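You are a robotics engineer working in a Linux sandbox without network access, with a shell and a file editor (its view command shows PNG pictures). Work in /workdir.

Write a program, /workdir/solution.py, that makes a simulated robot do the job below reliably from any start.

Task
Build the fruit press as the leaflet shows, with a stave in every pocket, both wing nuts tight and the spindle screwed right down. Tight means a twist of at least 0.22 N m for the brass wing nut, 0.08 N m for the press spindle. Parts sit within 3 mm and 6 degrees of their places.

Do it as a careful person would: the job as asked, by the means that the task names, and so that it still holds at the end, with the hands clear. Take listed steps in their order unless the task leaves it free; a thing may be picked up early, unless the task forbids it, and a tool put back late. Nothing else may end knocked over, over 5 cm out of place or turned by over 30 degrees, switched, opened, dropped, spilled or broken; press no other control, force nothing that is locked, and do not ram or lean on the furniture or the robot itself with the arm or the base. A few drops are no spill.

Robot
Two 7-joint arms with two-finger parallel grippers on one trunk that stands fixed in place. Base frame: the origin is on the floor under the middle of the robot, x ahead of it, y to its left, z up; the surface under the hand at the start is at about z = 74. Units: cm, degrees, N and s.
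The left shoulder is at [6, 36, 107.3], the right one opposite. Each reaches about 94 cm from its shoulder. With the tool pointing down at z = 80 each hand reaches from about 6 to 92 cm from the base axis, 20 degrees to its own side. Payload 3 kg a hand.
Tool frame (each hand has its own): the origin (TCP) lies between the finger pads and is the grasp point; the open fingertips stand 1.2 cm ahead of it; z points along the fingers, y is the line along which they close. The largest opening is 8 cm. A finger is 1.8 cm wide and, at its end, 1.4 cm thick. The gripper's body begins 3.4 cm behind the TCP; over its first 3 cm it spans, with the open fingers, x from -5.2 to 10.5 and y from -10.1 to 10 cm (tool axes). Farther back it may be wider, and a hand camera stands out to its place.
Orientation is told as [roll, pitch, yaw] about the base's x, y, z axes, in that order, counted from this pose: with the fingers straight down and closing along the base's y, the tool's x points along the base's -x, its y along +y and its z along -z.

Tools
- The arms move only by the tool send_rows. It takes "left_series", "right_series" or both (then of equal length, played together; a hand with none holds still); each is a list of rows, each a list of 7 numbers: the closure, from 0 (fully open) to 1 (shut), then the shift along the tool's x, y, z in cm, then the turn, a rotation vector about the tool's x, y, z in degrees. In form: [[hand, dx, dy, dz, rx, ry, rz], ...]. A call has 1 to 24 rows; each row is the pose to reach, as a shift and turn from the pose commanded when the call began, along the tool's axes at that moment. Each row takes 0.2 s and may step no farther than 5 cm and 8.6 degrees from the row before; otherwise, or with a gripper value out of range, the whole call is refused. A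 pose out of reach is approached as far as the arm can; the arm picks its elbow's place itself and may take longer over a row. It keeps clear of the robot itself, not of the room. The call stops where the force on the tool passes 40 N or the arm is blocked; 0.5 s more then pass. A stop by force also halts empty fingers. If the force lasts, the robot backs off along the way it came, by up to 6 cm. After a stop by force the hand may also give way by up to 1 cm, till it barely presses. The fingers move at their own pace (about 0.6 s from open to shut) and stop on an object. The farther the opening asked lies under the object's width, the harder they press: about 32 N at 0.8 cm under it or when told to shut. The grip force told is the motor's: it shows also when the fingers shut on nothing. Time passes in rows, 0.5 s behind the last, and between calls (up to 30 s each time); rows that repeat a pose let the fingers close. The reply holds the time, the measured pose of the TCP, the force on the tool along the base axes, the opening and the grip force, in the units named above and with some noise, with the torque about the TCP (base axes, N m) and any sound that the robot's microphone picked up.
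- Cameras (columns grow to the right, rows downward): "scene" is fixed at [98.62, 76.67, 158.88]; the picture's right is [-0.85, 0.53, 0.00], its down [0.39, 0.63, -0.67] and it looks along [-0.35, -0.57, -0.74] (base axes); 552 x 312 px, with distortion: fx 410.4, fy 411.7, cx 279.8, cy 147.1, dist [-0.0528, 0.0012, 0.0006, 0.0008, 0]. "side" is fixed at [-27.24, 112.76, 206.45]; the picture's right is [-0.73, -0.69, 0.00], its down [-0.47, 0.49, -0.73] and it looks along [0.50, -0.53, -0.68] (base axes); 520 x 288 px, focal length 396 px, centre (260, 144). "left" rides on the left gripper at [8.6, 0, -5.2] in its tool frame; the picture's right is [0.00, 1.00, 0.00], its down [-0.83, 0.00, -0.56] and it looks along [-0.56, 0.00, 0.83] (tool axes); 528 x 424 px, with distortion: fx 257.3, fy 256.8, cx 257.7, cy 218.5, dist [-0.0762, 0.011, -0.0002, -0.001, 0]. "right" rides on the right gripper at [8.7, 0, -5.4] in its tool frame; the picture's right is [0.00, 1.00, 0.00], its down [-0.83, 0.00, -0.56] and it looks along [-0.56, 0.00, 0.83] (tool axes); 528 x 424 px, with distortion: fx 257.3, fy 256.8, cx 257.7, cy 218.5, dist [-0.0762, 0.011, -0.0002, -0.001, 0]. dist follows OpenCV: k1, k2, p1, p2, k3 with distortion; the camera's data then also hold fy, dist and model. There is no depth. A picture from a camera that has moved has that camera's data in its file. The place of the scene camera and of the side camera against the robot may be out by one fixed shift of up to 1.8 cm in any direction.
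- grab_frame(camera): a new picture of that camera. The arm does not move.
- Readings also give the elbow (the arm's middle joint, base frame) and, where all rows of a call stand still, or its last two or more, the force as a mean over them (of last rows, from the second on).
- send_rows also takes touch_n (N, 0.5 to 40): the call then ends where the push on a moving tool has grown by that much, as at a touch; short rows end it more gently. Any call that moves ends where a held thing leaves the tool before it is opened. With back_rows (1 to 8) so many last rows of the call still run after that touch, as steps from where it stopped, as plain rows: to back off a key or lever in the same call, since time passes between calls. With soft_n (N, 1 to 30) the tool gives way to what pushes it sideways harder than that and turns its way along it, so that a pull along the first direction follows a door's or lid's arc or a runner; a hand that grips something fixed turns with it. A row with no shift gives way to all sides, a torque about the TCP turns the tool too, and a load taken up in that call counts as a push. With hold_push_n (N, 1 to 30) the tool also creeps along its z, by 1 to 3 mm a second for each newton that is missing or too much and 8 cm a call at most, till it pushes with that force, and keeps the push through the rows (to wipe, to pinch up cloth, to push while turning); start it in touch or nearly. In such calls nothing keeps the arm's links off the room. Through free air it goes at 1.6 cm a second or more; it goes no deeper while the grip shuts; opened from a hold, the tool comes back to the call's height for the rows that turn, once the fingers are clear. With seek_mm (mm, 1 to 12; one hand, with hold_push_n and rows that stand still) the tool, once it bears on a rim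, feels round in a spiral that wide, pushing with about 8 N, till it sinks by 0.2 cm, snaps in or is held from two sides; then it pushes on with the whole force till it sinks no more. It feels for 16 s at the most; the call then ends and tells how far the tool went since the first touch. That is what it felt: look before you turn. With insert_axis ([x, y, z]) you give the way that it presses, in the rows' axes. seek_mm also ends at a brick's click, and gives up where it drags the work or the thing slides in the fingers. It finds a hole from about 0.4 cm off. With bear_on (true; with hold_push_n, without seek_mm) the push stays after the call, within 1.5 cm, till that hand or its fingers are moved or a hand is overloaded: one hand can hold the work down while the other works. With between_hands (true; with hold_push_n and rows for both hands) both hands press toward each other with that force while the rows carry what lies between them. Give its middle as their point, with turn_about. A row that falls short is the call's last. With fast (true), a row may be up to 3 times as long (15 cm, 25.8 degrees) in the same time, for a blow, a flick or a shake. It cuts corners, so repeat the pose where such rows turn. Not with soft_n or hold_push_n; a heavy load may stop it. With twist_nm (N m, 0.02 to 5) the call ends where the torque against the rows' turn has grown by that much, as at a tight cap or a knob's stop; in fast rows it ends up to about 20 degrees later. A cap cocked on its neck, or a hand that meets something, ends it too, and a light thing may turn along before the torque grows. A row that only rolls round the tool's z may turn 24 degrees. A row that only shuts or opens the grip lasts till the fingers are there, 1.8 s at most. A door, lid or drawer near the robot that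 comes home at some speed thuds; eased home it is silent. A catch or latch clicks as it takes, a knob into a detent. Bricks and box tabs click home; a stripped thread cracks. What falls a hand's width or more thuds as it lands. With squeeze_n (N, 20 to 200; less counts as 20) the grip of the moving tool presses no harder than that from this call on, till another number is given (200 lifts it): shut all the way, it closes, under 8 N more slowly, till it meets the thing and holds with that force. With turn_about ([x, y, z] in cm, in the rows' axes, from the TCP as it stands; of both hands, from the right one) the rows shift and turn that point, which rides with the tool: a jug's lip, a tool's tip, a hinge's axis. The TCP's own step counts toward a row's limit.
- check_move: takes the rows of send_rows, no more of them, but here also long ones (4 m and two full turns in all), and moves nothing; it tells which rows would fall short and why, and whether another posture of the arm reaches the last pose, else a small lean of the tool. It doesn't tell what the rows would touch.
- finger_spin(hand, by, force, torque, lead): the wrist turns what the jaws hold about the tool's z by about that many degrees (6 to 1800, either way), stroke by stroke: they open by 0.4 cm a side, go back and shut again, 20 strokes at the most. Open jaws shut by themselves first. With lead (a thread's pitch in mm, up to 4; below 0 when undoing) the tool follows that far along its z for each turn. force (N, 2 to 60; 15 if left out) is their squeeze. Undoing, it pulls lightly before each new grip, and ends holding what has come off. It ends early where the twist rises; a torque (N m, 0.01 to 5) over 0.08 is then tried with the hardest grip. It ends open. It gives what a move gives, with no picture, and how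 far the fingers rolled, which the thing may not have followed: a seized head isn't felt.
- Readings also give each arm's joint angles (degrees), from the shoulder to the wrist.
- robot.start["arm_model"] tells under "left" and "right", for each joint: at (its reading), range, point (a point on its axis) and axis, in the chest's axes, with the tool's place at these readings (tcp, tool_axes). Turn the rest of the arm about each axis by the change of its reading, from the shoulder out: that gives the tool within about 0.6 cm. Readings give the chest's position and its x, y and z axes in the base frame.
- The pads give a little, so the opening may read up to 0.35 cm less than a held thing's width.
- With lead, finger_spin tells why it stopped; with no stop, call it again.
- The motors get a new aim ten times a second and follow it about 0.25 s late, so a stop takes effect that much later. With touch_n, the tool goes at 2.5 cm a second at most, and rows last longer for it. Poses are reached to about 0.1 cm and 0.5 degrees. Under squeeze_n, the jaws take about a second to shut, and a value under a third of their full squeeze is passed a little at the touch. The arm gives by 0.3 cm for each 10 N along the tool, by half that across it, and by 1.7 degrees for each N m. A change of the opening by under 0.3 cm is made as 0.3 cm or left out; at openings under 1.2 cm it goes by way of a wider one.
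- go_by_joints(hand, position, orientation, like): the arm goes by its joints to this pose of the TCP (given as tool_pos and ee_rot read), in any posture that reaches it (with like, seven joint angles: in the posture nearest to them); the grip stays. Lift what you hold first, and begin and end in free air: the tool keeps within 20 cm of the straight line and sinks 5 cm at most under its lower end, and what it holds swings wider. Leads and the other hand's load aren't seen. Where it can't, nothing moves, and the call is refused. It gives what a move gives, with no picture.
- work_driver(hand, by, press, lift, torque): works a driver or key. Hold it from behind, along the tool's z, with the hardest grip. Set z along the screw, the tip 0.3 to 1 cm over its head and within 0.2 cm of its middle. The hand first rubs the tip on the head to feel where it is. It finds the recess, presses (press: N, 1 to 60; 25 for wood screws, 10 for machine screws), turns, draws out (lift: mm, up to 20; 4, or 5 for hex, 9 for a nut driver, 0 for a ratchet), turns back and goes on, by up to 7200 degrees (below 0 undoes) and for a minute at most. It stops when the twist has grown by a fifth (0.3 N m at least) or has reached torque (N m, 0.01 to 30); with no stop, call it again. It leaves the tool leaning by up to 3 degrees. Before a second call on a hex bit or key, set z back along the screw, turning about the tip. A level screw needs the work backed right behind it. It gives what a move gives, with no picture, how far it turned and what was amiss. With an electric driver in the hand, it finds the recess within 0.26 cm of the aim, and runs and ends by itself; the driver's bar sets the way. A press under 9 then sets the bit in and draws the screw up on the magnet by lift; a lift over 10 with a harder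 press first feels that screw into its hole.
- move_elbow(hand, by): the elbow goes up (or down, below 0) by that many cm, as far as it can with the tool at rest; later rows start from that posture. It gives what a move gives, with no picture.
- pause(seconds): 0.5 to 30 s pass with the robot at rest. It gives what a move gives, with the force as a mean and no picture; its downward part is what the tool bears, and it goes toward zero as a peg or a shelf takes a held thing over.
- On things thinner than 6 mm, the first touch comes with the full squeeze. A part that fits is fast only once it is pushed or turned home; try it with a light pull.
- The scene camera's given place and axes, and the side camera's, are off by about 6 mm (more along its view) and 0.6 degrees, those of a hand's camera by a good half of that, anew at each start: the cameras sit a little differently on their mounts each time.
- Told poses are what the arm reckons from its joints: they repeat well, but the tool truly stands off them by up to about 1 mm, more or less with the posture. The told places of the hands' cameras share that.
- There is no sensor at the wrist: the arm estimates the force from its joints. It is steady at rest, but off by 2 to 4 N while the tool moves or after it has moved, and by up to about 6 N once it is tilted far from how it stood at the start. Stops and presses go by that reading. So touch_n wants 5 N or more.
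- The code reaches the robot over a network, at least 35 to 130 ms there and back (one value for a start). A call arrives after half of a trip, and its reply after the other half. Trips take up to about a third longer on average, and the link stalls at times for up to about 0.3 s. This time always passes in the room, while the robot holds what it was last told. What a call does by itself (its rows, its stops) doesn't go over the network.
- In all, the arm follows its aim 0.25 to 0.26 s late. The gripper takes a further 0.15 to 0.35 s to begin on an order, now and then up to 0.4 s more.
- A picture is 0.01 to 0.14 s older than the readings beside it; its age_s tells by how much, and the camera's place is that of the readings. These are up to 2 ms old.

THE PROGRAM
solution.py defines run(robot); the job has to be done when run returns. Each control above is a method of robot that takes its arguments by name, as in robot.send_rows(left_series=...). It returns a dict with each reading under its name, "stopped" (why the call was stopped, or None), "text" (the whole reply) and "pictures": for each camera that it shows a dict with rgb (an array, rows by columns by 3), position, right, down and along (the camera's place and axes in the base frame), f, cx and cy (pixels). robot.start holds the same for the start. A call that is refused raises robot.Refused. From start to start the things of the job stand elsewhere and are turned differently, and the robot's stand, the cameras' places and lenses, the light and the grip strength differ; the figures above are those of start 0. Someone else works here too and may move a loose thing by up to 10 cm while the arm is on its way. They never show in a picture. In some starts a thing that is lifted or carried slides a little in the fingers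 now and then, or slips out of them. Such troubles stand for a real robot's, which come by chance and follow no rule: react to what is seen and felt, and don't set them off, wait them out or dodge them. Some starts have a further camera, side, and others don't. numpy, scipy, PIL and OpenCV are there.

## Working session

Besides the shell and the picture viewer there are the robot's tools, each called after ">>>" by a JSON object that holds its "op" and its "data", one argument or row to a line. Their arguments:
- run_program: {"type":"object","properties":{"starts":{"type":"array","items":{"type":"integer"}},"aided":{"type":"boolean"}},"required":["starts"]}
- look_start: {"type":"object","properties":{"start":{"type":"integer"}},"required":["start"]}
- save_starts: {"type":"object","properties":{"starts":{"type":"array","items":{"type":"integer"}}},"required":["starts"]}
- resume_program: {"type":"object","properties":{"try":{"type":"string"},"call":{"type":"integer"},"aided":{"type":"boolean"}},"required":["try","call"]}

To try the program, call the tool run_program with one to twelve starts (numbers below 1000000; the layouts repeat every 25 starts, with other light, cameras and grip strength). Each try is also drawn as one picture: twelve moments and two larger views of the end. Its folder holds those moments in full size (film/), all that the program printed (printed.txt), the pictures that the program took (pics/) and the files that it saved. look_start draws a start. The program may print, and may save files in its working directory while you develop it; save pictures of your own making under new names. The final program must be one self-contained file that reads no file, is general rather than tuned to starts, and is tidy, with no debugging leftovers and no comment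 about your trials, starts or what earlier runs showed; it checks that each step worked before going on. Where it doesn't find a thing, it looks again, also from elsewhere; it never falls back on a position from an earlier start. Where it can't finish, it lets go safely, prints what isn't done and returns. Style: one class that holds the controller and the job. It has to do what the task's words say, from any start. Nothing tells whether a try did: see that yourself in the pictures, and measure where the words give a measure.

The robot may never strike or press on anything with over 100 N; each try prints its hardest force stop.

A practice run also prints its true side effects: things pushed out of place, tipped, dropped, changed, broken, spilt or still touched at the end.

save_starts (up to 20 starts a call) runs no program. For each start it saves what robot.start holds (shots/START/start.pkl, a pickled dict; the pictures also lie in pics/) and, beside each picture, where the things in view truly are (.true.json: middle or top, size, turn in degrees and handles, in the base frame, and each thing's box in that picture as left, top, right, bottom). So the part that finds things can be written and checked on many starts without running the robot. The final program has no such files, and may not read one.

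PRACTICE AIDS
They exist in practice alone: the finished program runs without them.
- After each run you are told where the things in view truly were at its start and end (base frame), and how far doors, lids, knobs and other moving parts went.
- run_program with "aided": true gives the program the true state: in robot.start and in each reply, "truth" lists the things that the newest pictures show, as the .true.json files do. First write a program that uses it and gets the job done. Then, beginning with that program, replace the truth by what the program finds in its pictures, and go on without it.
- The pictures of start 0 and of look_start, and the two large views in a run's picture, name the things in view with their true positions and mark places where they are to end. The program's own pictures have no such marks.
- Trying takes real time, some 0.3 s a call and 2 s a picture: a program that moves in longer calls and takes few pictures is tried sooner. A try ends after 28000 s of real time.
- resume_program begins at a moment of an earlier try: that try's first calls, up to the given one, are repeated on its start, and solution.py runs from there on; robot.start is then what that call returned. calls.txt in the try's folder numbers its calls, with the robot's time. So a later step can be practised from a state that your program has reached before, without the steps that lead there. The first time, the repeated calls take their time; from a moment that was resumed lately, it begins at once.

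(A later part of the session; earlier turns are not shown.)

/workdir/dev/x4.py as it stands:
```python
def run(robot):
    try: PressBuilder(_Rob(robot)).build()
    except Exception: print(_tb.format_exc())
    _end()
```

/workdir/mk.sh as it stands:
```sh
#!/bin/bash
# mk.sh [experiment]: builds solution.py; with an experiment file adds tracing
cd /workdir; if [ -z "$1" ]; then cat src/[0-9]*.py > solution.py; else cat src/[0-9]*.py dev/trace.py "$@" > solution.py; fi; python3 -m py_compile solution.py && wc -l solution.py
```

>>> {"op": "resume_program", "data": {
  "try": "048_start71",
  "call": 659,
  "aided": true
}}

```text
start 71: the program ran to its end; ended at 1279 s after 137 calls; force stops 0; side effects: none; picture: runs/052_start71/film.png
truly, at the start (base frame, cm): press pan middle [76.1, -4.4, 81.7], turned -127.0 degrees; drain plate middle [79.0, 21.5, 75.3], turned -173.0 degrees; beech stave middle [58.2, 33.6, 79.0], turned -83.0 degrees; beech stave middle [58.9, 28.3, 79.0], turned -83.0 degrees; beech stave middle [59.5, 22.9, 79.0], turned -83.0 degrees; beech stave middle [60.2, 17.5, 79.0], turned -83.0 degrees; beech stave middle [63.2, 34.2, 79.0], turned -83.0 degrees; beech stave middle [63.9, 28.9, 79.0], turned -83.0 degrees; beech stave middle [64.5, 23.5, 79.0], turned -83.0 degrees; beech stave middle [65.2, 18.1, 79.0], turned -83.0 degrees; beech stave middle [68.2, 34.8, 79.0], turned -83.0 degrees; beech stave middle [68.8, 29.5, 79.0], turned -83.0 degrees; beech stave middle [69.5, 24.1, 79.0], turned -83.0 degrees; beech stave middle [70.1, 18.7, 79.0], turned -83.0 degrees; red hoop middle [84.2, -33.7, 74.8], turned -109.0 degrees; pressure plate middle [81.9, 32.7, 76.7], turned 91.0 degrees
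truly, at the end (base frame, cm): press pan middle [62.5, -3.3, 81.7], turned -97.0 degrees; beech stave middle [61.7, -8.3, 81.5], turned -22.0 degrees; beech stave middle [59.5, -6.7, 81.5], turned -52.0 degrees; beech stave middle [58.5, -4.2, 81.5], turned -82.0 degrees; beech stave middle [58.8, -1.5, 81.5], turned -112.0 degrees; beech stave middle [60.4, 0.7, 81.5], turned -142.0 degrees; beech stave middle [62.9, 1.7, 81.5], turned 8.0 degrees; beech stave middle [65.6, 1.4, 81.5], turned -22.0 degrees; beech stave middle [67.8, -0.2, 81.5], turned -52.0 degrees; beech stave middle [68.5, -5.4, 81.5], turned -112.0 degrees; beech stave middle [66.9, -7.6, 81.5], turned -142.0 degrees; beech stave middle [64.4, -8.6, 81.5], turned -172.0 degrees; red hoop middle [63.7, -3.4, 85.4], turned 84.0 degrees; pressure plate middle [63.7, -3.4, 82.3], turned 82.0 degrees; press crossbar middle [63.6, -3.5, 88.4], turned -97.0 degrees; brass wing nut middle [65.0, 7.5, 89.6], turned 31.0 degrees
```

```bash
cd /workdir && cut -c1-200 runs/052_start71/log.txt | grep -v "fit share" | head -120
```

```text
[ 60.94 -35.56  75.19 -17.93  90.  ] [63.66 -3.43 74.   83.38  0.  ]
===== fasten ('spindle',) c 17 t 1068.9 v 205
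    pan True [63.69 -3.42 74.   83.39  0.  ]
    lower left -0.03 err [ 0.02 -0.03] [ 0.1  -0.03  0.04] c27 t1086.2 r [  59.6  -39.6   75.6 -106.9   40.1] F[-1.1, 1.0, 0.4] M[-0.17, -0.13, 0.08] gap 4.37
    grip 2.3
  took spindle cost 2.0 at [ 60.8  -35.56  75.19 -16.94  90.  ] c31 t1091.8 r [  63.5   -39.55   78.65 -106.8    40.1 ] F[-0.9, 0.3, -0.8] M[-0.11, -0.03, -0.06] gap 2.3
    hold [3.06 0.01 2.88] [-39.53  39.34 -83.44]
    lower left -0.01 err [-0.02  0.03] [-0.15  0.08 -0.18] c39 t1109.6 r [  63.89   -3.57   91.18 -216.7    50.5 ] F[-1.7, -1.5, -1.2] M[0.09, -0.21, 0.04] gap 2.3
    lower left 0.05 err [-0.05 -0.04] [ 0.12  0.07 -0.07] c49 t1125.3 r [63.54 -2.96 92.88 73.5   0.14] F[-1.3, 0.6, 0.4] M[-0.19, -0.21, 0.08] gap 4.6
    grip 2.34
  took spindle cost 0.0 at [  63.59   -2.92   86.33 -106.43    0.  ] c51 t1127.7 r [63.63 -3.01 92.96 73.5   0.14] F[0.21, 0.28, 0.76] M[-0.14, -0.26, 0.06] gap 2.34
    roll 109 -> -110 c53 t1131.2 r [ 63.87  -3.69  92.86 -35.7    0.32] F[3.6, -3.7, 4.3] M[-0.33, -0.01, 0.05] gap 2.34
    roll -180 -> 70 c58 t1138.1 r [  63.69   -3.48   95.26 -215.2     0.22] F[-2.6, 0.7, -0.9] M[-0.09, -0.14, 0.08] gap 4.45
    grip 2.34
    roll 180 -> -110 c62 t1147.7 r [ 63.65  -3.53  92.77 -35.7    0.1 ] F[-3.4, -1.7, -0.4] M[-0.1, -0.25, -0.08] gap 2.34
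    roll -180 -> 70 c65 t1151.8 r [  63.63   -3.4    95.22 -215.3     0.28] F[-1.3, -1.2, -1.1] M[0.23, -0.16, 0.08] gap 4.56
    grip 2.34
    roll 180 -> -110 c69 t1159.1 r [ 63.63  -3.5   92.67 -35.6    0.14] F[-2.1, -2.5, -0.3] M[-0.02, -0.09, 0.13] gap 2.34
    roll -180 -> 70 c72 t1163.5 r [  63.71   -3.41   95.17 -215.4     0.2 ] F[0.0, -0.2, 0.7] M[-0.07, 0.02, 0.12] gap 4.45
    grip 2.42
    roll 180 -> -110 c75 t1169.5 r [ 63.67  -3.54  92.52 -35.9    0.14] F[-3.2, -1.7, 0.1] M[0.02, -0.27, 0.06] gap 2.42
    roll -180 -> 70 c78 t1173.6 r [  63.73   -3.39   95.09 -215.4     0.28] F[-0.9, -0.5, -0.4] M[0.06, 0.0, 0.11] gap 4.49
    grip 2.34
    roll 180 -> -110 c81 t1180.9 r [ 63.65  -3.53  92.48 -35.7    0.  ] F[-2.5, -2.2, -0.6] M[0.04, -0.06, 0.0] gap 2.34
    roll -180 -> 70 c84 t1185.0 r [  63.65   -3.45   95.   -215.3     0.22] F[-1.3, -0.3, -0.5] M[0.0, -0.07, 0.22] gap 4.52
    grip 2.34
    roll 180 -> -110 c87 t1191.5 r [ 63.66  -3.53  92.39 -35.4    0.1 ] F[-3.2, -1.6, -0.3] M[0.1, -0.05, 0.09] gap 2.34
    roll -180 -> 70 c90 t1195.5 r [  63.7    -3.43   94.91 -215.1     0.14] F[-1.2, 0.8, -0.8] M[-0.01, -0.11, 0.13] gap 4.45
    grip 2.34
    roll 180 -> -110 c93 t1201.8 r [ 63.63  -3.51  92.29 -35.5    0.1 ] F[-2.8, -2.0, 0.3] M[-0.11, -0.06, 0.1] gap 2.34
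    roll -180 -> 70 c96 t1206.2 r [  63.68   -3.44   94.82 -215.2     0.14] F[-1.2, 0.7, -1.1] M[0.0, -0.18, 0.27] gap 4.52
    grip 2.42
    roll 180 -> -110 c99 t1213.1 r [ 63.63  -3.51  92.15 -35.8    0.1 ] F[-2.0, -3.1, -0.5] M[0.13, -0.04, 0.02] gap 2.42
    roll -180 -> 70 c102 t1217.4 r [  63.71   -3.45   94.68 -215.9     0.2 ] F[-0.4, 0.0, -0.6] M[0.02, -0.08, -0.01] gap 4.49
    grip 2.34
    roll 180 -> -110 c105 t1224.0 r [ 63.68  -3.53  92.13 -35.9    0.  ] F[-3.9, -2.4, -0.9] M[0.02, -0.15, 0.08] gap 2.34
    roll -180 -> 70 c108 t1228.2 r [  63.71   -3.42   94.6  -215.6     0.45] F[-1.6, 0.7, 0.0] M[0.02, -0.14, 0.14] gap 4.56
    grip 2.38
    roll 180 -> -110 c111 t1235.7 r [ 63.62  -3.5   91.99 -36.     0.4 ] F[-3.9, -3.1, 0.0] M[0.38, -0.31, -0.01] gap 2.38
    roll -180 -> 70 c114 t1240.2 r [  63.7    -3.46   94.45 -215.4     0.  ] F[-1.3, -0.3, -0.6] M[0.12, -0.14, 0.0] gap 4.49
    grip 2.38
    roll 180 -> -110 c117 t1246.5 r [ 63.64  -3.5   91.91 -35.8    0.  ] F[-3.3, -2.3, -0.3] M[0.05, -0.13, 0.06] gap 2.38
    roll -180 -> 70 c120 t1250.6 r [  63.71   -3.47   94.47 -215.4     0.22] F[-1.0, -0.6, -1.3] M[0.13, 0.01, 0.07] gap 4.49
    grip 2.34
    roll 180 -> -110 c123 t1257.2 r [ 63.67  -3.51  91.89 -35.8    0.14] F[-2.4, -2.1, -0.9] M[0.03, -0.14, -0.07] gap 2.34
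    roll -180 -> 70 c126 t1261.2 r [  63.68   -3.4    94.38 -215.2     0.2 ] F[-1.1, -0.6, -0.7] M[0.17, -0.21, 0.0] gap 4.52
    grip 2.34
      !! 129 send_rows ['stopped in row 8 (right hand): the torque grew by the amount asked; the commanded pose is now the measured one']
    roll 180 -> -2 c129 t1266.0 r [63.67 -3.43 91.87 72.4   0.1 ] F[-0.2, 0.7, -1.2] M[-0.04, -0.1, 0.07] gap 2.34 STOP
    roll 6 -> -7 c130 t1267.2 r [63.66 -3.48 91.86 67.3   0.1 ] F[0.1, 2.4, -1.9] M[-0.01, -0.19, 0.21] gap 2.34
    twist 0.24 drop 0.18 spring 0.29
    grip 2.34
    roll 6 -> -13 c133 t1271.1 r [63.67 -3.49 91.85 61.2   0.1 ] F[-2.2, 1.3, -1.1] M[-0.08, -0.14, 0.44] gap 2.34
    twist 0.29 drop 0.28 spring 0.29
== STATE fastenspindle after call 135
True
```

View /workdir/runs/052_start71/film.png

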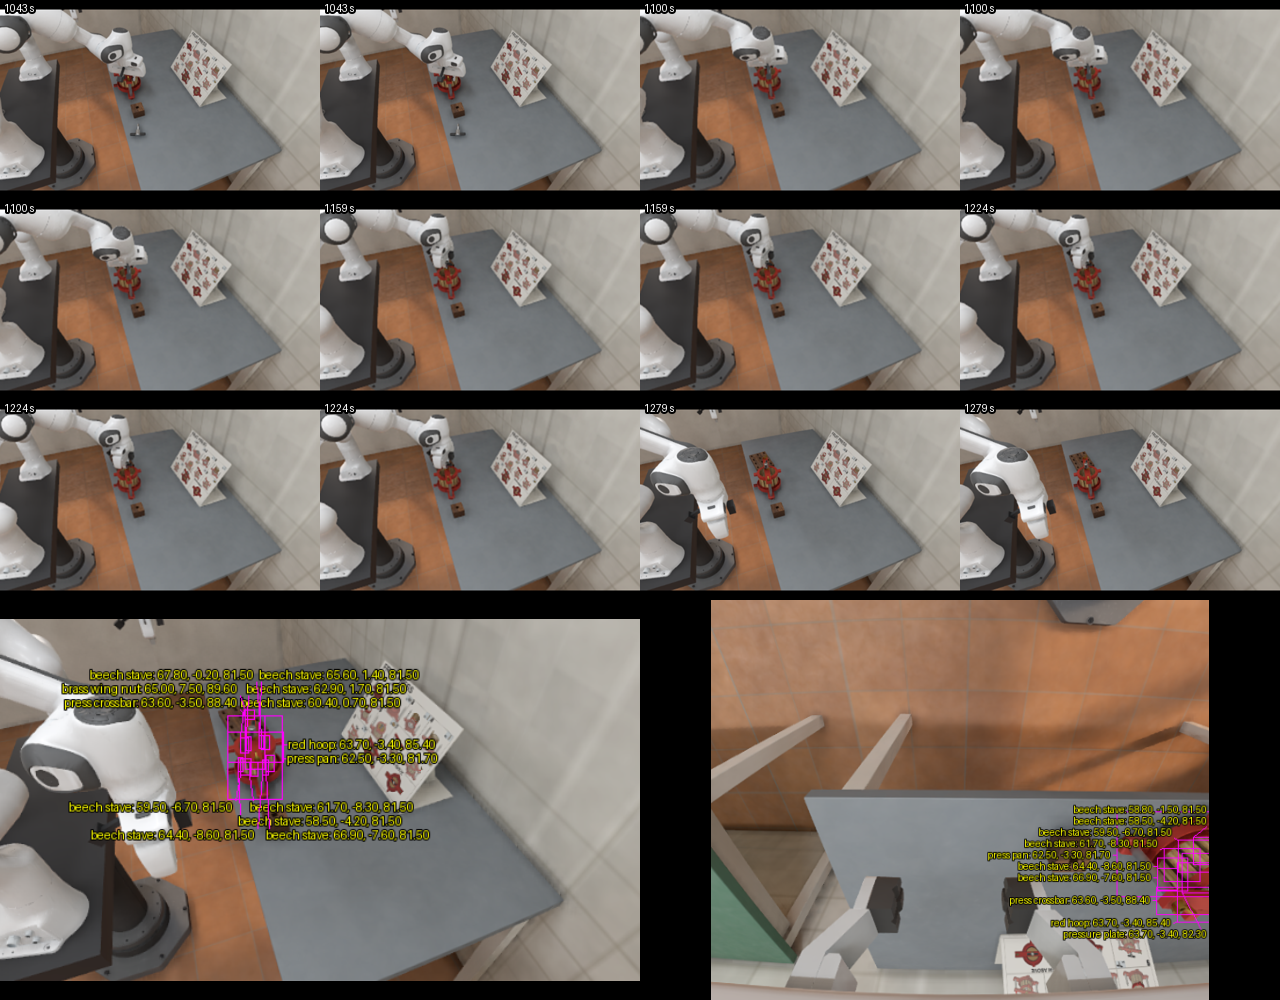

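```bash
cd /workdir && ./mk.sh dev/x4.py && cp -r src tmp/src_053
```

```text
1951 solution.py
```

>>> {"op": "run_program", "data": {
  "starts": [80,83,84,85,86,87,88,89,90,91,92,93],
  "aided": true
}}

```text
start 80: the program ran to its end; ended at 1244 s after 764 calls; force stops 0; side effects: none; picture: runs/053_start80/film.png
truly, at the start (base frame, cm): press pan middle [50.7, 12.7, 81.7], turned -170.0 degrees; drain plate middle [68.1, 31.5, 75.3], turned 149.0 degrees; beech stave middle [41.9, 43.2, 79.0], turned -70.0 degrees; beech stave middle [43.8, 38.1, 79.0], turned -70.0 degrees; beech stave middle [45.6, 33.0, 79.0], turned -70.0 degrees; beech stave middle [47.4, 27.9, 79.0], turned -70.0 degrees; beech stave middle [46.6, 44.9, 79.0], turned -70.0 degrees; beech stave middle [48.5, 39.8, 79.0], turned -70.0 degrees; beech stave middle [50.3, 34.7, 79.0], turned -70.0 degrees; beech stave middle [52.1, 29.6, 79.0], turned -70.0 degrees; beech stave middle [51.3, 46.6, 79.0], turned -70.0 degrees; beech stave middle [53.2, 41.5, 79.0], turned -70.0 degrees; beech stave middle [55.0, 36.4, 79.0], turned -70.0 degrees; beech stave middle [56.8, 31.3, 79.0], turned -70.0 degrees; red hoop middle [63.1, -14.5, 74.8], turned 92.0 degrees; pressure plate middle [70.5, 45.4, 76.7], turned 161.0 degrees
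truly, at the end (base frame, cm): press pan middle [50.6, 12.7, 81.7], turned -169.0 degrees; drain plate middle [50.9, 11.5, 78.3], turned 161.0 degrees; beech stave middle [45.6, 11.9, 81.5], turned -94.0 degrees; beech stave middle [46.5, 14.5, 81.5], turned -124.0 degrees; beech stave middle [48.6, 16.2, 81.5], turned -154.0 degrees; beech stave middle [51.3, 16.7, 81.5], turned -5.0 degrees; beech stave middle [53.8, 15.8, 81.5], turned -34.0 degrees; beech stave middle [55.6, 13.8, 81.5], turned -64.0 degrees; beech stave middle [56.1, 11.1, 81.5], turned -94.0 degrees; beech stave middle [55.2, 8.5, 81.5], turned -124.0 degrees; beech stave middle [53.1, 6.8, 81.5], turned -154.0 degrees; beech stave middle [50.5, 6.2, 81.5], turned -4.0 degrees; beech stave middle [47.9, 7.2, 81.5], turned -34.0 degrees; beech stave middle [46.1, 9.2, 81.5], turned -64.0 degrees; red hoop middle [50.9, 11.5, 85.4], turned -169.0 degrees; pressure plate middle [50.8, 11.5, 82.3], turned 142.0 degrees
Trouble: the stave 4 slipped out of the fingers.
The press is built.

start 83: the program ran to its end; ended at 1486 s after 886 calls; force stops 0; side effects: none; picture: runs/053_start83/film.png
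truly, at the start (base frame, cm): press pan middle [79.1, 12.6, 81.7], turned -6.0 degrees; drain plate middle [76.2, 31.7, 75.3], turned -3.0 degrees; beech stave middle [57.4, 44.4, 79.0], turned -87.0 degrees; beech stave middle [57.7, 39.0, 79.0], turned -87.0 degrees; beech stave middle [58.0, 33.6, 79.0], turned -87.0 degrees; beech stave middle [58.2, 28.2, 79.0], turned -87.0 degrees; beech stave middle [62.4, 44.7, 79.0], turned -87.0 degrees; beech stave middle [62.7, 39.3, 79.0], turned -87.0 degrees; beech stave middle [62.9, 33.9, 79.0], turned -87.0 degrees; beech stave middle [63.2, 28.5, 79.0], turned -87.0 degrees; beech stave middle [67.4, 44.9, 79.0], turned -87.0 degrees; beech stave middle [67.7, 39.5, 79.0], turned -87.0 degrees; beech stave middle [67.9, 34.1, 79.0], turned -87.0 degrees; beech stave middle [68.2, 28.7, 79.0], turned -87.0 degrees; red hoop middle [79.8, -18.8, 74.8], turned -90.0 degrees; pressure plate middle [80.5, 44.4, 76.7], turned 5.0 degrees
truly, at the end (base frame, cm): press pan middle [64.5, 9.9, 81.7], turned -47.0 degrees; drain plate middle [65.4, 10.7, 78.3], turned 85.0 degrees; beech stave middle [67.8, 6.1, 81.5], turned -153.0 degrees; beech stave middle [65.2, 5.5, 81.5], turned -2.0 degrees; beech stave middle [62.6, 6.3, 81.5], turned -32.0 degrees; beech stave middle [60.8, 8.3, 81.5], turned -62.0 degrees; beech stave middle [60.1, 10.9, 81.5], turned -92.0 degrees; beech stave middle [61.0, 13.5, 81.5], turned -122.0 degrees; beech stave middle [63.0, 15.3, 81.5], turned -152.0 degrees; beech stave middle [65.6, 16.0, 81.5], turned -2.0 degrees; beech stave middle [68.2, 15.1, 81.5], turned -32.0 degrees; beech stave middle [70.0, 13.1, 81.5], turned -62.0 degrees; beech stave middle [70.6, 10.5,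 81.5], turned -93.0 degrees; beech stave middle [69.8, 7.9, 81.5], turned -122.0 degrees; red hoop middle [65.4, 10.8, 85.4], turned -47.0 degrees; pressure plate middle [65.4, 10.8, 82.3], turned -42.0 degrees
Trouble: the spindle is not where it was seen.
The press is built.

start 84: the program ran to its end; ended at 1214 s after 737 calls; force stops 0; side effects: none; picture: runs/053_start84/film.png
truly, at the start (base frame, cm): press pan middle [61.9, -0.5, 81.7], turned -33.0 degrees; drain plate middle [78.7, 22.9, 75.3], turned -98.0 degrees; beech stave middle [51.0, 41.9, 79.0], turned -91.0 degrees; beech stave middle [50.9, 36.5, 79.0], turned -91.0 degrees; beech stave middle [50.8, 31.1, 79.0], turned -91.0 degrees; beech stave middle [50.7, 25.7, 79.0], turned -91.0 degrees; beech stave middle [56.0, 41.9, 79.0], turned -91.0 degrees; beech stave middle [55.9, 36.5, 79.0], turned -91.0 degrees; beech stave middle [55.8, 31.1, 79.0], turned -91.0 degrees; beech stave middle [55.7, 25.7, 79.0], turned -91.0 degrees; beech stave middle [61.0, 41.8, 79.0], turned -91.0 degrees; beech stave middle [60.9, 36.4, 79.0], turned -91.0 degrees; beech stave middle [60.8, 31.0, 79.0], turned -91.0 degrees; beech stave middle [60.7, 25.6, 79.0], turned -91.0 degrees; red hoop middle [76.5, -27.6, 74.8], turned -127.0 degrees; pressure plate middle [80.2, 39.4, 76.7], turned 139.0 degrees
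truly, at the end (base frame, cm): press pan middle [61.9, -0.6, 81.7], turned -33.0 degrees; drain plate middle [62.6, 0.4, 78.3], turned -116.0 degrees; beech stave middle [66.1, -3.4, 81.5], turned -138.0 degrees; beech stave middle [63.7, -4.7, 81.5], turned 12.0 degrees; beech stave middle [61.0, -4.6, 81.5], turned -18.0 degrees; beech stave middle [58.7, -3.1, 81.5], turned -48.0 degrees; beech stave middle [57.5, -0.7, 81.5], turned -78.0 degrees; beech stave middle [57.6, 2.0, 81.5], turned -108.0 degrees; beech stave middle [59.0, 4.3, 81.5], turned -138.0 degrees; beech stave middle [61.5, 5.6, 81.5], turned -168.0 degrees; beech stave middle [64.2, 5.4, 81.5], turned -18.0 degrees; beech stave middle [66.5, 3.9, 81.5], turned -48.0 degrees; beech stave middle [67.7, 1.5, 81.5], turned -78.0 degrees; beech stave middle [67.6, -1.2, 81.5], turned -108.0 degrees; red hoop middle [62.5, 0.4, 85.4], turned 147.0 degrees; pressure plate middle [62.7, 0.4, 82.3], turned 107.0 degrees
The press is built.

start 85: the program ran to its end; ended at 2043 s after 1260 calls; force stops 0; side effects: none; picture: runs/053_start85/film.png
truly, at the start (base frame, cm): press pan middle [80.3, 1.7, 81.7], turned -106.0 degrees; drain plate middle [83.2, 35.4, 75.3], turned -53.0 degrees; beech stave middle [59.6, 45.6, 79.0], turned -80.0 degrees; beech stave middle [60.5, 40.3, 79.0], turned -80.0 degrees; beech stave middle [61.5, 35.0, 79.0], turned -80.0 degrees; beech stave middle [62.4, 29.7, 79.0], turned -80.0 degrees; beech stave middle [64.5, 46.5, 79.0], turned -80.0 degrees; beech stave middle [65.5, 41.2, 79.0], turned -80.0 degrees; beech stave middle [66.4, 35.9, 79.0], turned -80.0 degrees; beech stave middle [67.3, 30.5, 79.0], turned -80.0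 degrees; beech stave middle [69.4, 47.4, 79.0], turned -80.0 degrees; beech stave middle [70.4, 42.0, 79.0], turned -80.0 degrees; beech stave middle [71.3, 36.7, 79.0], turned -80.0 degrees; beech stave middle [72.3, 31.4, 79.0], turned -80.0 degrees; red hoop middle [84.8, -23.9, 74.8], turned -89.0 degrees; pressure plate middle [88.6, 50.0, 76.7], turned 11.0 degrees
truly, at the end (base frame, cm): press pan middle [64.5, 3.7, 81.7], turned -67.0 degrees; drain plate middle [65.5, 4.2, 78.3], turned -13.0 degrees; beech stave middle [66.3, -1.1, 81.5], turned 8.0 degrees; beech stave middle [63.7, -0.7, 81.5], turned -22.0 degrees; beech stave middle [61.5, 0.9, 81.5], turned -52.0 degrees; beech stave middle [60.4, 3.4, 81.5], turned -82.0 degrees; beech stave middle [60.7, 6.1, 81.5], turned -112.0 degrees; beech stave middle [62.3, 8.3, 81.5], turned -142.0 degrees; beech stave middle [64.9, 9.3, 81.5], turned 8.0 degrees; beech stave middle [67.5, 9.0, 81.5], turned -22.0 degrees; beech stave middle [69.7, 7.4, 81.5], turned -52.0 degrees; beech stave middle [70.8, 4.9, 81.5], turned -82.0 degrees; beech stave middle [70.5, 2.2, 81.5], turned -112.0 degrees; beech stave middle [68.9, 0.0, 81.5], turned -141.0 degrees; red hoop middle [65.6, 4.1, 85.4], turned -67.0 degrees; pressure plate middle [65.6, 4.1, 82.3], turned -71.0 degrees
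Trouble: the second nut did not follow the fingers.
Trouble: the second nut has to be found first.
Trouble: the second nut has to be found first.
Trouble: the second nut has to be found first.
Trouble: the second nut is boxed in.
Trouble: the second nut has to be found first.
Trouble: the second nut has to be found first.
Trouble: the second nut is boxed in.
Trouble: the second nut has to be found first.
Not done: second nut, spindle.

start 86: the program ran to its end; ended at 1524 s after 927 calls; force stops 1, the hardest at 40 N; side effects: none; picture: runs/053_start86/film.png
truly, at the start (base frame, cm): press pan middle [79.6, 11.2, 81.7], turned 2.0 degrees; drain plate middle [92.3, 34.9, 75.3], turned -69.0 degrees; beech stave middle [64.7, 44.2, 79.0], turned -82.0 degrees; beech stave middle [65.5, 38.8, 79.0], turned -82.0 degrees; beech stave middle [66.2, 33.5, 79.0], turned -82.0 degrees; beech stave middle [66.9, 28.1, 79.0], turned -82.0 degrees; beech stave middle [69.7, 44.8, 79.0], turned -82.0 degrees; beech stave middle [70.4, 39.5, 79.0], turned -82.0 degrees; beech stave middle [71.1, 34.1, 79.0], turned -82.0 degrees; beech stave middle [71.9, 28.8, 79.0], turned -82.0 degrees; beech stave middle [74.7, 45.5, 79.0], turned -82.0 degrees; beech stave middle [75.4, 40.2, 79.0], turned -82.0 degrees; beech stave middle [76.1, 34.8, 79.0], turned -82.0 degrees; beech stave middle [76.8, 29.5, 79.0], turned -82.0 degrees; red hoop middle [91.2, -16.2, 74.8], turned -120.0 degrees; pressure plate middle [91.5, 60.5, 76.7], turned 133.0 degrees
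truly, at the end (base frame, cm): press pan middle [67.2, 7.2, 81.7], turned -55.0 degrees; drain plate middle [68.2, 7.9, 78.3], turned -129.0 degrees; beech stave middle [70.0, 3.0, 81.5], turned -160.0 degrees; beech stave middle [67.3, 2.8, 81.5], turned -10.0 degrees; beech stave middle [64.8, 3.9, 81.5], turned -40.0 degrees; beech stave middle [63.3, 6.1, 81.5], turned -70.0 degrees; beech stave middle [63.1, 8.8, 81.5], turned -100.0 degrees; beech stave middle [64.2, 11.2, 81.5], turned -130.0 degrees; beech stave middle [66.4, 12.8, 81.5], turned 20.0 degrees; beech stave middle [69.1, 13.1, 81.5], turned -10.0 degrees; beech stave middle [71.6, 11.9, 81.5], turned -40.0 degrees; beech stave middle [73.1, 9.7, 81.5], turned -70.0 degrees; beech stave middle [73.4, 6.9, 81.5], turned -100.0 degrees; beech stave middle [72.2, 4.5, 81.5], turned -130.0 degrees; red hoop middle [68.2, 8.0, 85.4], turned -55.0 degrees; pressure plate middle [68.1, 7.8, 82.3], turned 78.0 degrees
Trouble: the drain slipped out of the fingers.
Trouble: the spindle slipped out of the fingers.
Trouble: the spindle is not where it was seen.
The press is built.

start 87: the program ran to its end; ended at 1706 s after 1034 calls; force stops 1, the hardest at 40 N; side effects: none; picture: runs/053_start87/film.png
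truly, at the start (base frame, cm): press pan middle [72.3, 15.6, 81.7], turned 92.0 degrees; drain plate middle [89.1, 27.4, 75.3], turned 89.0 degrees; beech stave middle [60.2, 52.2, 79.0], turned -77.0 degrees; beech stave middle [61.4, 46.9, 79.0], turned -77.0 degrees; beech stave middle [62.6, 41.6, 79.0], turned -77.0 degrees; beech stave middle [63.8, 36.4, 79.0], turned -77.0 degrees; beech stave middle [65.1, 53.3, 79.0], turned -77.0 degrees; beech stave middle [66.3, 48.0, 79.0], turned -77.0 degrees; beech stave middle [67.5, 42.7, 79.0], turned -77.0 degrees; beech stave middle [68.7, 37.5, 79.0], turned -77.0 degrees; beech stave middle [70.0, 54.4, 79.0], turned -77.0 degrees; beech stave middle [71.2, 49.1, 79.0], turned -77.0 degrees; beech stave middle [72.4, 43.9, 79.0], turned -77.0 degrees; beech stave middle [73.6, 38.6, 79.0], turned -77.0 degrees; red hoop middle [80.6, -11.7, 74.8], turned 146.0 degrees; pressure plate middle [90.3, 49.9, 76.7], turned 36.0 degrees
truly, at the end (base frame, cm): press pan middle [66.5, 9.3, 81.7], turned 124.0 degrees; drain plate middle [65.5, 8.6, 78.3], turned -162.0 degrees; beech stave middle [66.5, 13.8, 81.5], turned -11.0 degrees; beech stave middle [63.8, 13.6, 81.5], turned -161.0 degrees; beech stave middle [68.9, 12.6, 81.5], turned -41.0 degrees; beech stave middle [70.4, 10.4, 81.5], turned -71.0 degrees; beech stave middle [70.6, 7.6, 81.5], turned -101.0 degrees; beech stave middle [69.4, 5.2, 81.5], turned -131.0 degrees; beech stave middle [67.1, 3.7, 81.5], turned -161.0 degrees; beech stave middle [64.5, 3.6, 81.5], turned -11.0 degrees; beech stave middle [62.1, 4.7, 81.5], turned -41.0 degrees; beech stave middle [60.5, 7.0, 81.5], turned -71.0 degrees; beech stave middle [60.4, 9.7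, 81.5], turned -101.0 degrees; beech stave middle [61.6, 12.1, 81.5], turned -131.0 degrees; red hoop middle [65.4, 8.6, 85.4], turned 123.0 degrees; pressure plate middle [65.5, 8.8, 82.3], turned -34.0 degrees
Trouble: the stave 11 slipped out of the fingers.
Trouble: the hoop slipped out of the fingers.
Trouble: the spindle slipped out of the fingers.
The press is built.

start 88: the program ran to its end; ended at 1449 s after 826 calls; force stops 0; side effects: none; picture: runs/053_start88/film.png
truly, at the start (base frame, cm): press pan middle [65.4, 3.1, 81.7], turned 67.0 degrees; drain plate middle [86.2, -6.1, 75.3], turned 101.0 degrees; beech stave middle [62.0, 43.8, 79.0], turned -80.0 degrees; beech stave middle [63.0, 38.5, 79.0], turned -80.0 degrees; beech stave middle [63.9, 33.1, 79.0], turned -80.0 degrees; beech stave middle [64.9, 27.8, 79.0], turned -80.0 degrees; beech stave middle [66.9, 44.7, 79.0], turned -80.0 degrees; beech stave middle [67.9, 39.3, 79.0], turned -80.0 degrees; beech stave middle [68.8, 34.0, 79.0], turned -80.0 degrees; beech stave middle [69.8, 28.7, 79.0], turned -80.0 degrees; beech stave middle [71.9, 45.5, 79.0], turned -80.0 degrees; beech stave middle [72.8, 40.2, 79.0], turned -80.0 degrees; beech stave middle [73.8, 34.9, 79.0], turned -80.0 degrees; beech stave middle [74.7, 29.6, 79.0], turned -80.0 degrees; red hoop middle [83.4, -25.4, 74.8], turned 57.0 degrees; pressure plate middle [94.1, 38.0, 76.7], turned -101.0 degrees
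truly, at the end (base frame, cm): press pan middle [59.5, 1.6, 81.7], turned 69.0 degrees; drain plate middle [58.4, 2.0, 78.3], turned -176.0 degrees; beech stave middle [61.4, 6.3, 81.5], turned -36.0 degrees; beech stave middle [63.2, 4.1, 81.5], turned -66.0 degrees; beech stave middle [63.6, 1.4, 81.5], turned -96.0 degrees; beech stave middle [62.6, -1.1, 81.5], turned -126.0 degrees; beech stave middle [60.4, -2.8, 81.5], turned -156.0 degrees; beech stave middle [57.8, -3.1, 81.5], turned -6.0 degrees; beech stave middle [55.3, -2.2, 81.5], turned -36.0 degrees; beech stave middle [53.6, 0.0, 81.5], turned -66.0 degrees; beech stave middle [53.2, 2.7, 81.5], turned -96.0 degrees; beech stave middle [54.2, 5.1, 81.5], turned -126.0 degrees; beech stave middle [56.3, 6.9, 81.5], turned -156.0 degrees; beech stave middle [58.9, 7.3, 81.5], turned -6.0 degrees; red hoop middle [58.4, 2.1, 85.4], turned 69.0 degrees; pressure plate middle [58.2, 2.1, 82.3], turned -122.0 degrees
The press is built.

start 89: the program ran to its end; ended at 1345 s after 810 calls; force stops 0; side effects: none; picture: runs/053_start89/film.png
truly, at the start (base frame, cm): press pan middle [83.4, 5.1, 81.7], turned -100.0 degrees; drain plate middle [82.6, 31.9, 75.3], turned 42.0 degrees; beech stave middle [59.6, 44.9, 79.0], turned -96.0 degrees; beech stave middle [59.1, 39.5, 79.0], turned -96.0 degrees; beech stave middle [58.6, 34.1, 79.0], turned -96.0 degrees; beech stave middle [58.0, 28.7, 79.0], turned -96.0 degrees; beech stave middle [64.6, 44.4, 79.0], turned -96.0 degrees; beech stave middle [64.1, 39.0, 79.0], turned -96.0 degrees; beech stave middle [63.5, 33.6, 79.0], turned -96.0 degrees; beech stave middle [63.0, 28.2, 79.0], turned -96.0 degrees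; beech stave middle [69.6, 43.9, 79.0], turned -96.0 degrees; beech stave middle [69.0, 38.5, 79.0], turned -96.0 degrees; beech stave middle [68.5, 33.1, 79.0], turned -96.0 degrees; beech stave middle [68.0, 27.8, 79.0], turned -96.0 degrees; red hoop middle [83.5, -19.2, 74.8], turned 80.0 degrees; pressure plate middle [90.0, 46.7, 76.7], turned -56.0 degrees
truly, at the end (base frame, cm): press pan middle [65.2, 4.2, 81.7], turned -55.0 degrees; drain plate middle [66.2, 4.9, 78.3], turned 2.0 degrees; beech stave middle [67.9, 0.0, 81.5], turned -161.0 degrees; beech stave middle [65.2, -0.2, 81.5], turned -11.0 degrees; beech stave middle [62.8, 0.9, 81.5], turned -40.0 degrees; beech stave middle [61.2, 3.2, 81.5], turned -70.0 degrees; beech stave middle [61.0, 5.9, 81.5], turned -100.0 degrees; beech stave middle [62.1, 8.3, 81.5], turned -130.0 degrees; beech stave middle [64.4, 9.9, 81.5], turned 20.0 degrees; beech stave middle [67.1, 10.1, 81.5], turned -11.0 degrees; beech stave middle [69.6, 8.9, 81.5], turned -40.0 degrees; beech stave middle [71.1, 6.6, 81.5], turned -70.0 degrees; beech stave middle [71.3, 3.9, 81.5], turned -101.0 degrees; beech stave middle [70.2, 1.5, 81.5], turned -130.0 degrees; red hoop middle [66.2, 5.0, 85.4], turned 124.0 degrees; pressure plate middle [66.2, 4.9, 82.3], turned -111.0 degrees
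The press is built.

start 90: the program ran to its end; ended at 1319 s after 794 calls; force stops 0; side effects: none; picture: runs/053_start90/film.png
truly, at the start (base frame, cm): press pan middle [67.3, 8.0, 81.7], turned -19.0 degrees; drain plate middle [81.1, 27.9, 75.3], turned 109.0 degrees; beech stave middle [55.2, 43.4, 79.0], turned -80.0 degrees; beech stave middle [56.2, 38.1, 79.0], turned -80.0 degrees; beech stave middle [57.1, 32.8, 79.0], turned -80.0 degrees; beech stave middle [58.1, 27.5, 79.0], turned -80.0 degrees; beech stave middle [60.1, 44.3, 79.0], turned -80.0 degrees; beech stave middle [61.1, 39.0, 79.0], turned -80.0 degrees; beech stave middle [62.1, 33.7, 79.0], turned -80.0 degrees; beech stave middle [63.0, 28.4, 79.0], turned -80.0 degrees; beech stave middle [65.1, 45.2, 79.0], turned -80.0 degrees; beech stave middle [66.0, 39.9, 79.0], turned -80.0 degrees; beech stave middle [67.0, 34.6, 79.0], turned -80.0 degrees; beech stave middle [67.9, 29.3, 79.0], turned -80.0 degrees; red hoop middle [82.6, -26.5, 74.8], turned 100.0 degrees; pressure plate middle [82.3, 43.4, 76.7], turned -51.0 degrees
truly, at the end (base frame, cm): press pan middle [62.8, 6.3, 81.7], turned -37.0 degrees; drain plate middle [63.4, 7.3, 78.3], turned 73.0 degrees; beech stave middle [66.7, 3.2, 81.5], turned -142.0 degrees; beech stave middle [64.2, 2.1, 81.5], turned 8.0 degrees; beech stave middle [61.5, 2.4, 81.5], turned -22.0 degrees; beech stave middle [59.4, 4.0, 81.5], turned -52.0 degrees; beech stave middle [58.3, 6.6, 81.5], turned -82.0 degrees; beech stave middle [58.6, 9.2, 81.5], turned -112.0 degrees; beech stave middle [60.3, 11.4, 81.5], turned -142.0 degrees; beech stave middle [62.7, 12.4, 81.5], turned 8.0 degrees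; beech stave middle [65.4, 12.1, 81.5], turned -22.0 degrees; beech stave middle [67.6, 10.5, 81.5], turned -51.0 degrees; beech stave middle [68.4, 5.3, 81.5], turned -112.0 degrees; red hoop middle [63.5, 7.1, 85.4], turned 143.0 degrees; pressure plate middle [63.5, 7.3, 82.3], turned -88.0 degrees; press crossbar middle [63.6, 7.3, 88.4], turned -37.0 degrees
Trouble: the first nut slipped out of the fingers.
Trouble: the second nut slipped out of the fingers.
The press is built.

start 91: the program ran to its end; ended at 1262 s after 759 calls; force stops 0; side effects: none; picture: runs/053_start91/film.png
truly, at the start (base frame, cm): press pan middle [63.9, -3.7, 81.7], turned 122.0 degrees; drain plate middle [85.9, 3.7, 75.3], turned -42.0 degrees; beech stave middle [62.4, 35.1, 79.0], turned -89.0 degrees; beech stave middle [62.5, 29.7, 79.0], turned -89.0 degrees; beech stave middle [62.6, 24.3, 79.0], turned -89.0 degrees; beech stave middle [62.7, 18.9, 79.0], turned -89.0 degrees; beech stave middle [67.4, 35.2, 79.0], turned -89.0 degrees; beech stave middle [67.5, 29.8, 79.0], turned -89.0 degrees; beech stave middle [67.6, 24.4, 79.0], turned -89.0 degrees; beech stave middle [67.7, 19.0, 79.0], turned -89.0 degrees; beech stave middle [72.4, 35.3, 79.0], turned -89.0 degrees; beech stave middle [72.5, 29.9, 79.0], turned -89.0 degrees; beech stave middle [72.6, 24.5, 79.0], turned -89.0 degrees; beech stave middle [72.7, 19.1, 79.0], turned -89.0 degrees; red hoop middle [79.5, -32.9, 74.8], turned -79.0 degrees; pressure plate middle [85.2, 28.1, 76.7], turned 49.0 degrees
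truly, at the end (base frame, cm): press pan middle [63.9, -3.8, 81.7], turned 122.0 degrees; drain plate middle [62.8, -4.4, 78.3], turned -115.0 degrees; beech stave middle [61.3, 0.6, 81.5], turned -163.0 degrees; beech stave middle [64.1, 0.7, 81.5], turned -13.0 degrees; beech stave middle [66.4, -0.7, 81.5], turned -43.0 degrees; beech stave middle [67.8, -2.9, 81.5], turned -73.0 degrees; beech stave middle [67.9, -5.6, 81.5], turned -103.0 degrees; beech stave middle [66.7, -8.1, 81.5], turned -133.0 degrees; beech stave middle [64.3, -9.5, 81.5], turned -163.0 degrees; beech stave middle [61.6, -9.6, 81.5], turned -13.0 degrees; beech stave middle [59.3, -8.3, 81.5], turned -43.0 degrees; beech stave middle [57.8, -6.0, 81.5], turned -73.0 degrees; beech stave middle [57.7, -3.3, 81.5], turned -103.0 degrees; beech stave middle [59.0, -0.9, 81.5], turned -133.0 degrees; red hoop middle [62.9, -4.4, 85.4], turned 122.0 degrees; pressure plate middle [62.8, -4.5, 82.3], turned 6.0 degrees
Trouble: the first nut is not where it was seen.
Trouble: the second nut slipped out of the fingers.
The press is built.

start 92: the program ran to its end; ended at 1511 s after 872 calls; force stops 0; side effects: none; picture: runs/053_start92/film.png
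truly, at the start (base frame, cm): press pan middle [74.6, 12.9, 81.7], turned 172.0 degrees; drain plate middle [83.5, 32.6, 75.3], turned 130.0 degrees; beech stave middle [54.6, 49.1, 79.0], turned -94.0 degrees; beech stave middle [54.2, 43.7, 79.0], turned -94.0 degrees; beech stave middle [53.8, 38.3, 79.0], turned -94.0 degrees; beech stave middle [53.3, 32.9, 79.0], turned -94.0 degrees; beech stave middle [59.6, 48.7, 79.0], turned -94.0 degrees; beech stave middle [59.2, 43.3, 79.0], turned -94.0 degrees; beech stave middle [58.7, 37.9, 79.0], turned -94.0 degrees; beech stave middle [58.3, 32.6, 79.0], turned -94.0 degrees; beech stave middle [64.6, 48.3, 79.0], turned -94.0 degrees; beech stave middle [64.2, 42.9, 79.0], turned -94.0 degrees; beech stave middle [63.7, 37.5, 79.0], turned -94.0 degrees; beech stave middle [63.3, 32.2, 79.0], turned -94.0 degrees; red hoop middle [74.9, -14.6, 74.8], turned -53.0 degrees; pressure plate middle [80.9, 46.5, 76.7], turned -76.0 degrees
truly, at the end (base frame, cm): press pan middle [67.0, 9.5, 81.7], turned 129.0 degrees; drain plate middle [66.2, 8.7, 78.3], turned 94.0 degrees; beech stave middle [63.9, 13.5, 81.5], turned -156.0 degrees; beech stave middle [66.6, 14.0, 81.5], turned -6.0 degrees; beech stave middle [69.2, 13.0, 81.5], turned -36.0 degrees; beech stave middle [70.9, 10.9, 81.5], turned -66.0 degrees; beech stave middle [71.3, 8.2, 81.5], turned -96.0 degrees; beech stave middle [70.3, 5.7, 81.5], turned -126.0 degrees; beech stave middle [68.2, 4.0, 81.5], turned -156.0 degrees; beech stave middle [65.6, 3.6, 81.5], turned -6.0 degrees; beech stave middle [63.1, 4.5, 81.5], turned -36.0 degrees; beech stave middle [61.3, 6.6, 81.5], turned -66.0 degrees; beech stave middle [60.9, 9.3,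 81.5], turned -96.0 degrees; beech stave middle [61.8, 11.9, 81.5], turned -126.0 degrees; red hoop middle [66.0, 8.8, 85.4], turned 129.0 degrees; pressure plate middle [66.1, 8.8, 82.3], turned -127.0 degrees
Trouble: the spindle slipped out of the fingers.
The press is built.

start 93: the program ran to its end; ended at 1332 s after 756 calls; force stops 0; side effects: none; picture: runs/053_start93/film.png
truly, at the start (base frame, cm): press pan middle [68.0, -4.0, 81.7], turned 67.0 degrees; drain plate middle [83.8, 18.5, 75.3], turned 91.0 degrees; beech stave middle [59.5, 37.6, 79.0], turned -84.0 degrees; beech stave middle [60.0, 32.2, 79.0], turned -84.0 degrees; beech stave middle [60.6, 26.8, 79.0], turned -84.0 degrees; beech stave middle [61.1, 21.5, 79.0], turned -84.0 degrees; beech stave middle [64.4, 38.1, 79.0], turned -84.0 degrees; beech stave middle [65.0, 32.7, 79.0], turned -84.0 degrees; beech stave middle [65.6, 27.3, 79.0], turned -84.0 degrees; beech stave middle [66.1, 22.0, 79.0], turned -84.0 degrees; beech stave middle [69.4, 38.6, 79.0], turned -84.0 degrees; beech stave middle [70.0, 33.2, 79.0], turned -84.0 degrees; beech stave middle [70.5, 27.9, 79.0], turned -84.0 degrees; beech stave middle [71.1, 22.5, 79.0], turned -84.0 degrees; red hoop middle [84.7, -30.1, 74.8], turned -172.0 degrees; pressure plate middle [88.4, 36.0, 76.7], turned -3.0 degrees
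truly, at the end (base frame, cm): press pan middle [64.9, -2.2, 81.7], turned 80.0 degrees; drain plate middle [63.8, -2.0, 78.3], turned 65.0 degrees; beech stave middle [66.0, 2.7, 81.5], turned -25.0 degrees; beech stave middle [68.0, 1.0, 81.5], turned -55.0 degrees; beech stave middle [68.9, -1.6, 81.5], turned -85.0 degrees; beech stave middle [68.5, -4.2, 81.5], turned -115.0 degrees; beech stave middle [66.7, -6.3, 81.5], turned -145.0 degrees; beech stave middle [64.2, -7.2, 81.5], turned 5.0 degrees; beech stave middle [61.5, -6.7, 81.5], turned -25.0 degrees; beech stave middle [59.4, -5.0, 81.5], turned -55.0 degrees; beech stave middle [58.6, -2.4, 81.5], turned -85.0 degrees; beech stave middle [59.0, 0.2, 81.5], turned -115.0 degrees; beech stave middle [60.7, 2.3, 81.5], turned -145.0 degrees; beech stave middle [63.3, 3.2, 81.5], turned 5.0 degrees; red hoop middle [63.8, -2.1, 85.4], turned 80.0 degrees; pressure plate middle [63.8, -2.0, 82.3], turned -27.0 degrees
The press is built.
```

```bash
cd /workdir; grep -n "Trouble\|DRAG\|=====\|took" runs/053_start85/log.txt | cut -c1-220 | grep -v "stave" | head -80
```

```text
1:===== survey () c 0 t 0.0 v 0
78:===== prepare_pan () c 56 t 92.6 v 17
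167:===== lay_out () c 168 t 278.1 v 45
169:===== fit_part ('drain',) c 168 t 278.1 v 45
175:  took drain cost 2.4 at [83.22 35.34 74.    0.    0.  ] c179 t300.1 l [  83.19   35.35   79.07 -134.7     0.42] F[-0.3, 1.6, 0.1] M[-0.16, -0.02, -0.1] gap 3.52
397:===== fit_part ('hoop',) c 438 t 661.0 v 84
403:  took hoop cost 2.2 at [ 84.76 -23.91  74.     0.97   0.  ] c449 t681.6 r [  77.11  -24.03   78.5  -179.1     0.2 ] F[0.4, 1.6, -0.2] M[-0.2, 0.05, -0.19] gap 1.98
421:===== fit_part ('plate',) c 460 t 696.2 v 87
427:  took plate cost 2.6 at [88.63 49.91 74.    0.    0.  ] c473 t723.7 l [  88.63   49.92   81.86 -150.1    21.9 ] F[-0.7, 1.7, 0.1] M[-0.16, 0.1, -0.06] gap 2.35
434:  took plate cost 1.9 at [67.64 62.84 74.    0.    0.  ] c487 t748.0 l [ 67.62  62.75  81.83 -14.9    0.22] F[0.0, 0.2, -2.2] M[-0.09, 0.05, -0.08] gap 2.35
454:===== fit_part ('beam',) c 499 t 769.2 v 91
460:  took beam cost 0.1 at [ 81.09 -43.45  74.    13.6    0.  ] c509 t786.8 r [ 81.09 -43.54  78.62  13.3    0.14] F[0.1, 1.0, -4.5] M[-0.05, -0.05, 0.01] gap 3.2
478:===== fasten ('first nut',) c 521 t 804.9 v 94
484:  took first nut cost 2.9 at [ 72.01 -20.01  74.    12.42   0.  ] c530 t818.8 r [  71.97  -20.07   78.4  -167.2     0.14] F[0.2, 0.1, 0.1] M[-0.21, 0.17, 0.13] gap 1.57
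581:===== fasten ('second nut',) c 645 t 1024.5 v 96
582:  DRAG second nut at [ 58.28 -25.88  74.    52.5    0.  ] right [ 58.28 -25.88  77.25  60.     0.  ] [ 2.   -3.46  0.  ]
612:Trouble: the second nut did not follow the fingers.
937:Trouble: the second nut has to be found first.
1262:Trouble: the second nut has to be found first.
1587:Trouble: the second nut has to be found first.
1888:  DRAG second nut at [67.35 13.1  74.    7.17  0.  ] NONE
1889:Trouble: the second nut is boxed in.
2214:Trouble: the second nut has to be found first.
2539:Trouble: the second nut has to be found first.
2648:  DRAG second nut at [ 97.03 -22.29  74.92 -34.8   83.  ] NONE
2649:Trouble: the second nut is boxed in.
2974:Trouble: the second nut has to be found first.
2976:===== withdraw () c 1258 t 2036.8 v 277
```

```bash
cd /workdir && for s in 86 87; do echo "--- $s"; grep -n -B12 -A8 "force on the tool" runs/053_start$s/log.txt | grep -v "fit share" | cut -c1-260; done
```

```text
--- 86
46-    pan True [  68.46    8.71   74.   -225.87    0.  ]
52-    pan True [  68.01    8.46   74.   -225.88    0.  ]
53-    lower left -0.03 err [0.07 0.03] [ 0.    0.1  -0.02] c62 t112.7 l [ 68.08   8.49  78.62 -90.9    0.1 ] F[-1.5, 0.4, 1.2] M[-0.01, -0.04, 0.07] gap 3.15
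54:      !! 65 send_rows ['stopped in row 5 (left hand): the force on the tool passed its limit at 40 N (the readings are from after the stop); the commanded pose is now the measured one']
--- 87
55-    lower left 0.02 err [0.   0.02] [-0.   -0.1   0.02] c51 t88.7 r [62.76 -3.58 75.65 -1.3   0.1 ] F[-1.1, 0.2, 1.4] M[-0.02, 0.01, 0.12] gap 3.78
56-    grip 2.3
57-  took spindle cost 3.1 at [58.36 -3.5  75.19 88.68 90.  ] c55 t93.9 r [64.77 -0.67 78.53 -1.3   0.  ] F[0.9, 0.5, -1.8] M[-0.09, 0.14, -0.02] gap 2.3
58-    lower left 0.77 err [0.13 0.01] [-0.07  0.07  0.23] c57 t100.4 r [ 64.93 -43.14  75.62  42.5    0.  ] F[-0.8, 0.1, 0.3] M[-0.01, -0.03, 0.03] gap 2.3 stop
64-    pan True [ 70.98  15.64  74.   -88.41   0.  ]
65-    lower left 0.02 err [-0.04  0.01] [-0.14 -0.15 -0.09] c67 t115.9 l [ 70.94  15.65  78.67 -43.5    0.2 ] F[1.0, -0.8, 1.6] M[0.01, 0.18, -0.11] gap 3.24
66:      !! 70 send_rows ['stopped in row 6 (left hand): the force on the tool passed its limit at 40 N (the readings are from after the stop); the commanded pose is now the measured one']
```

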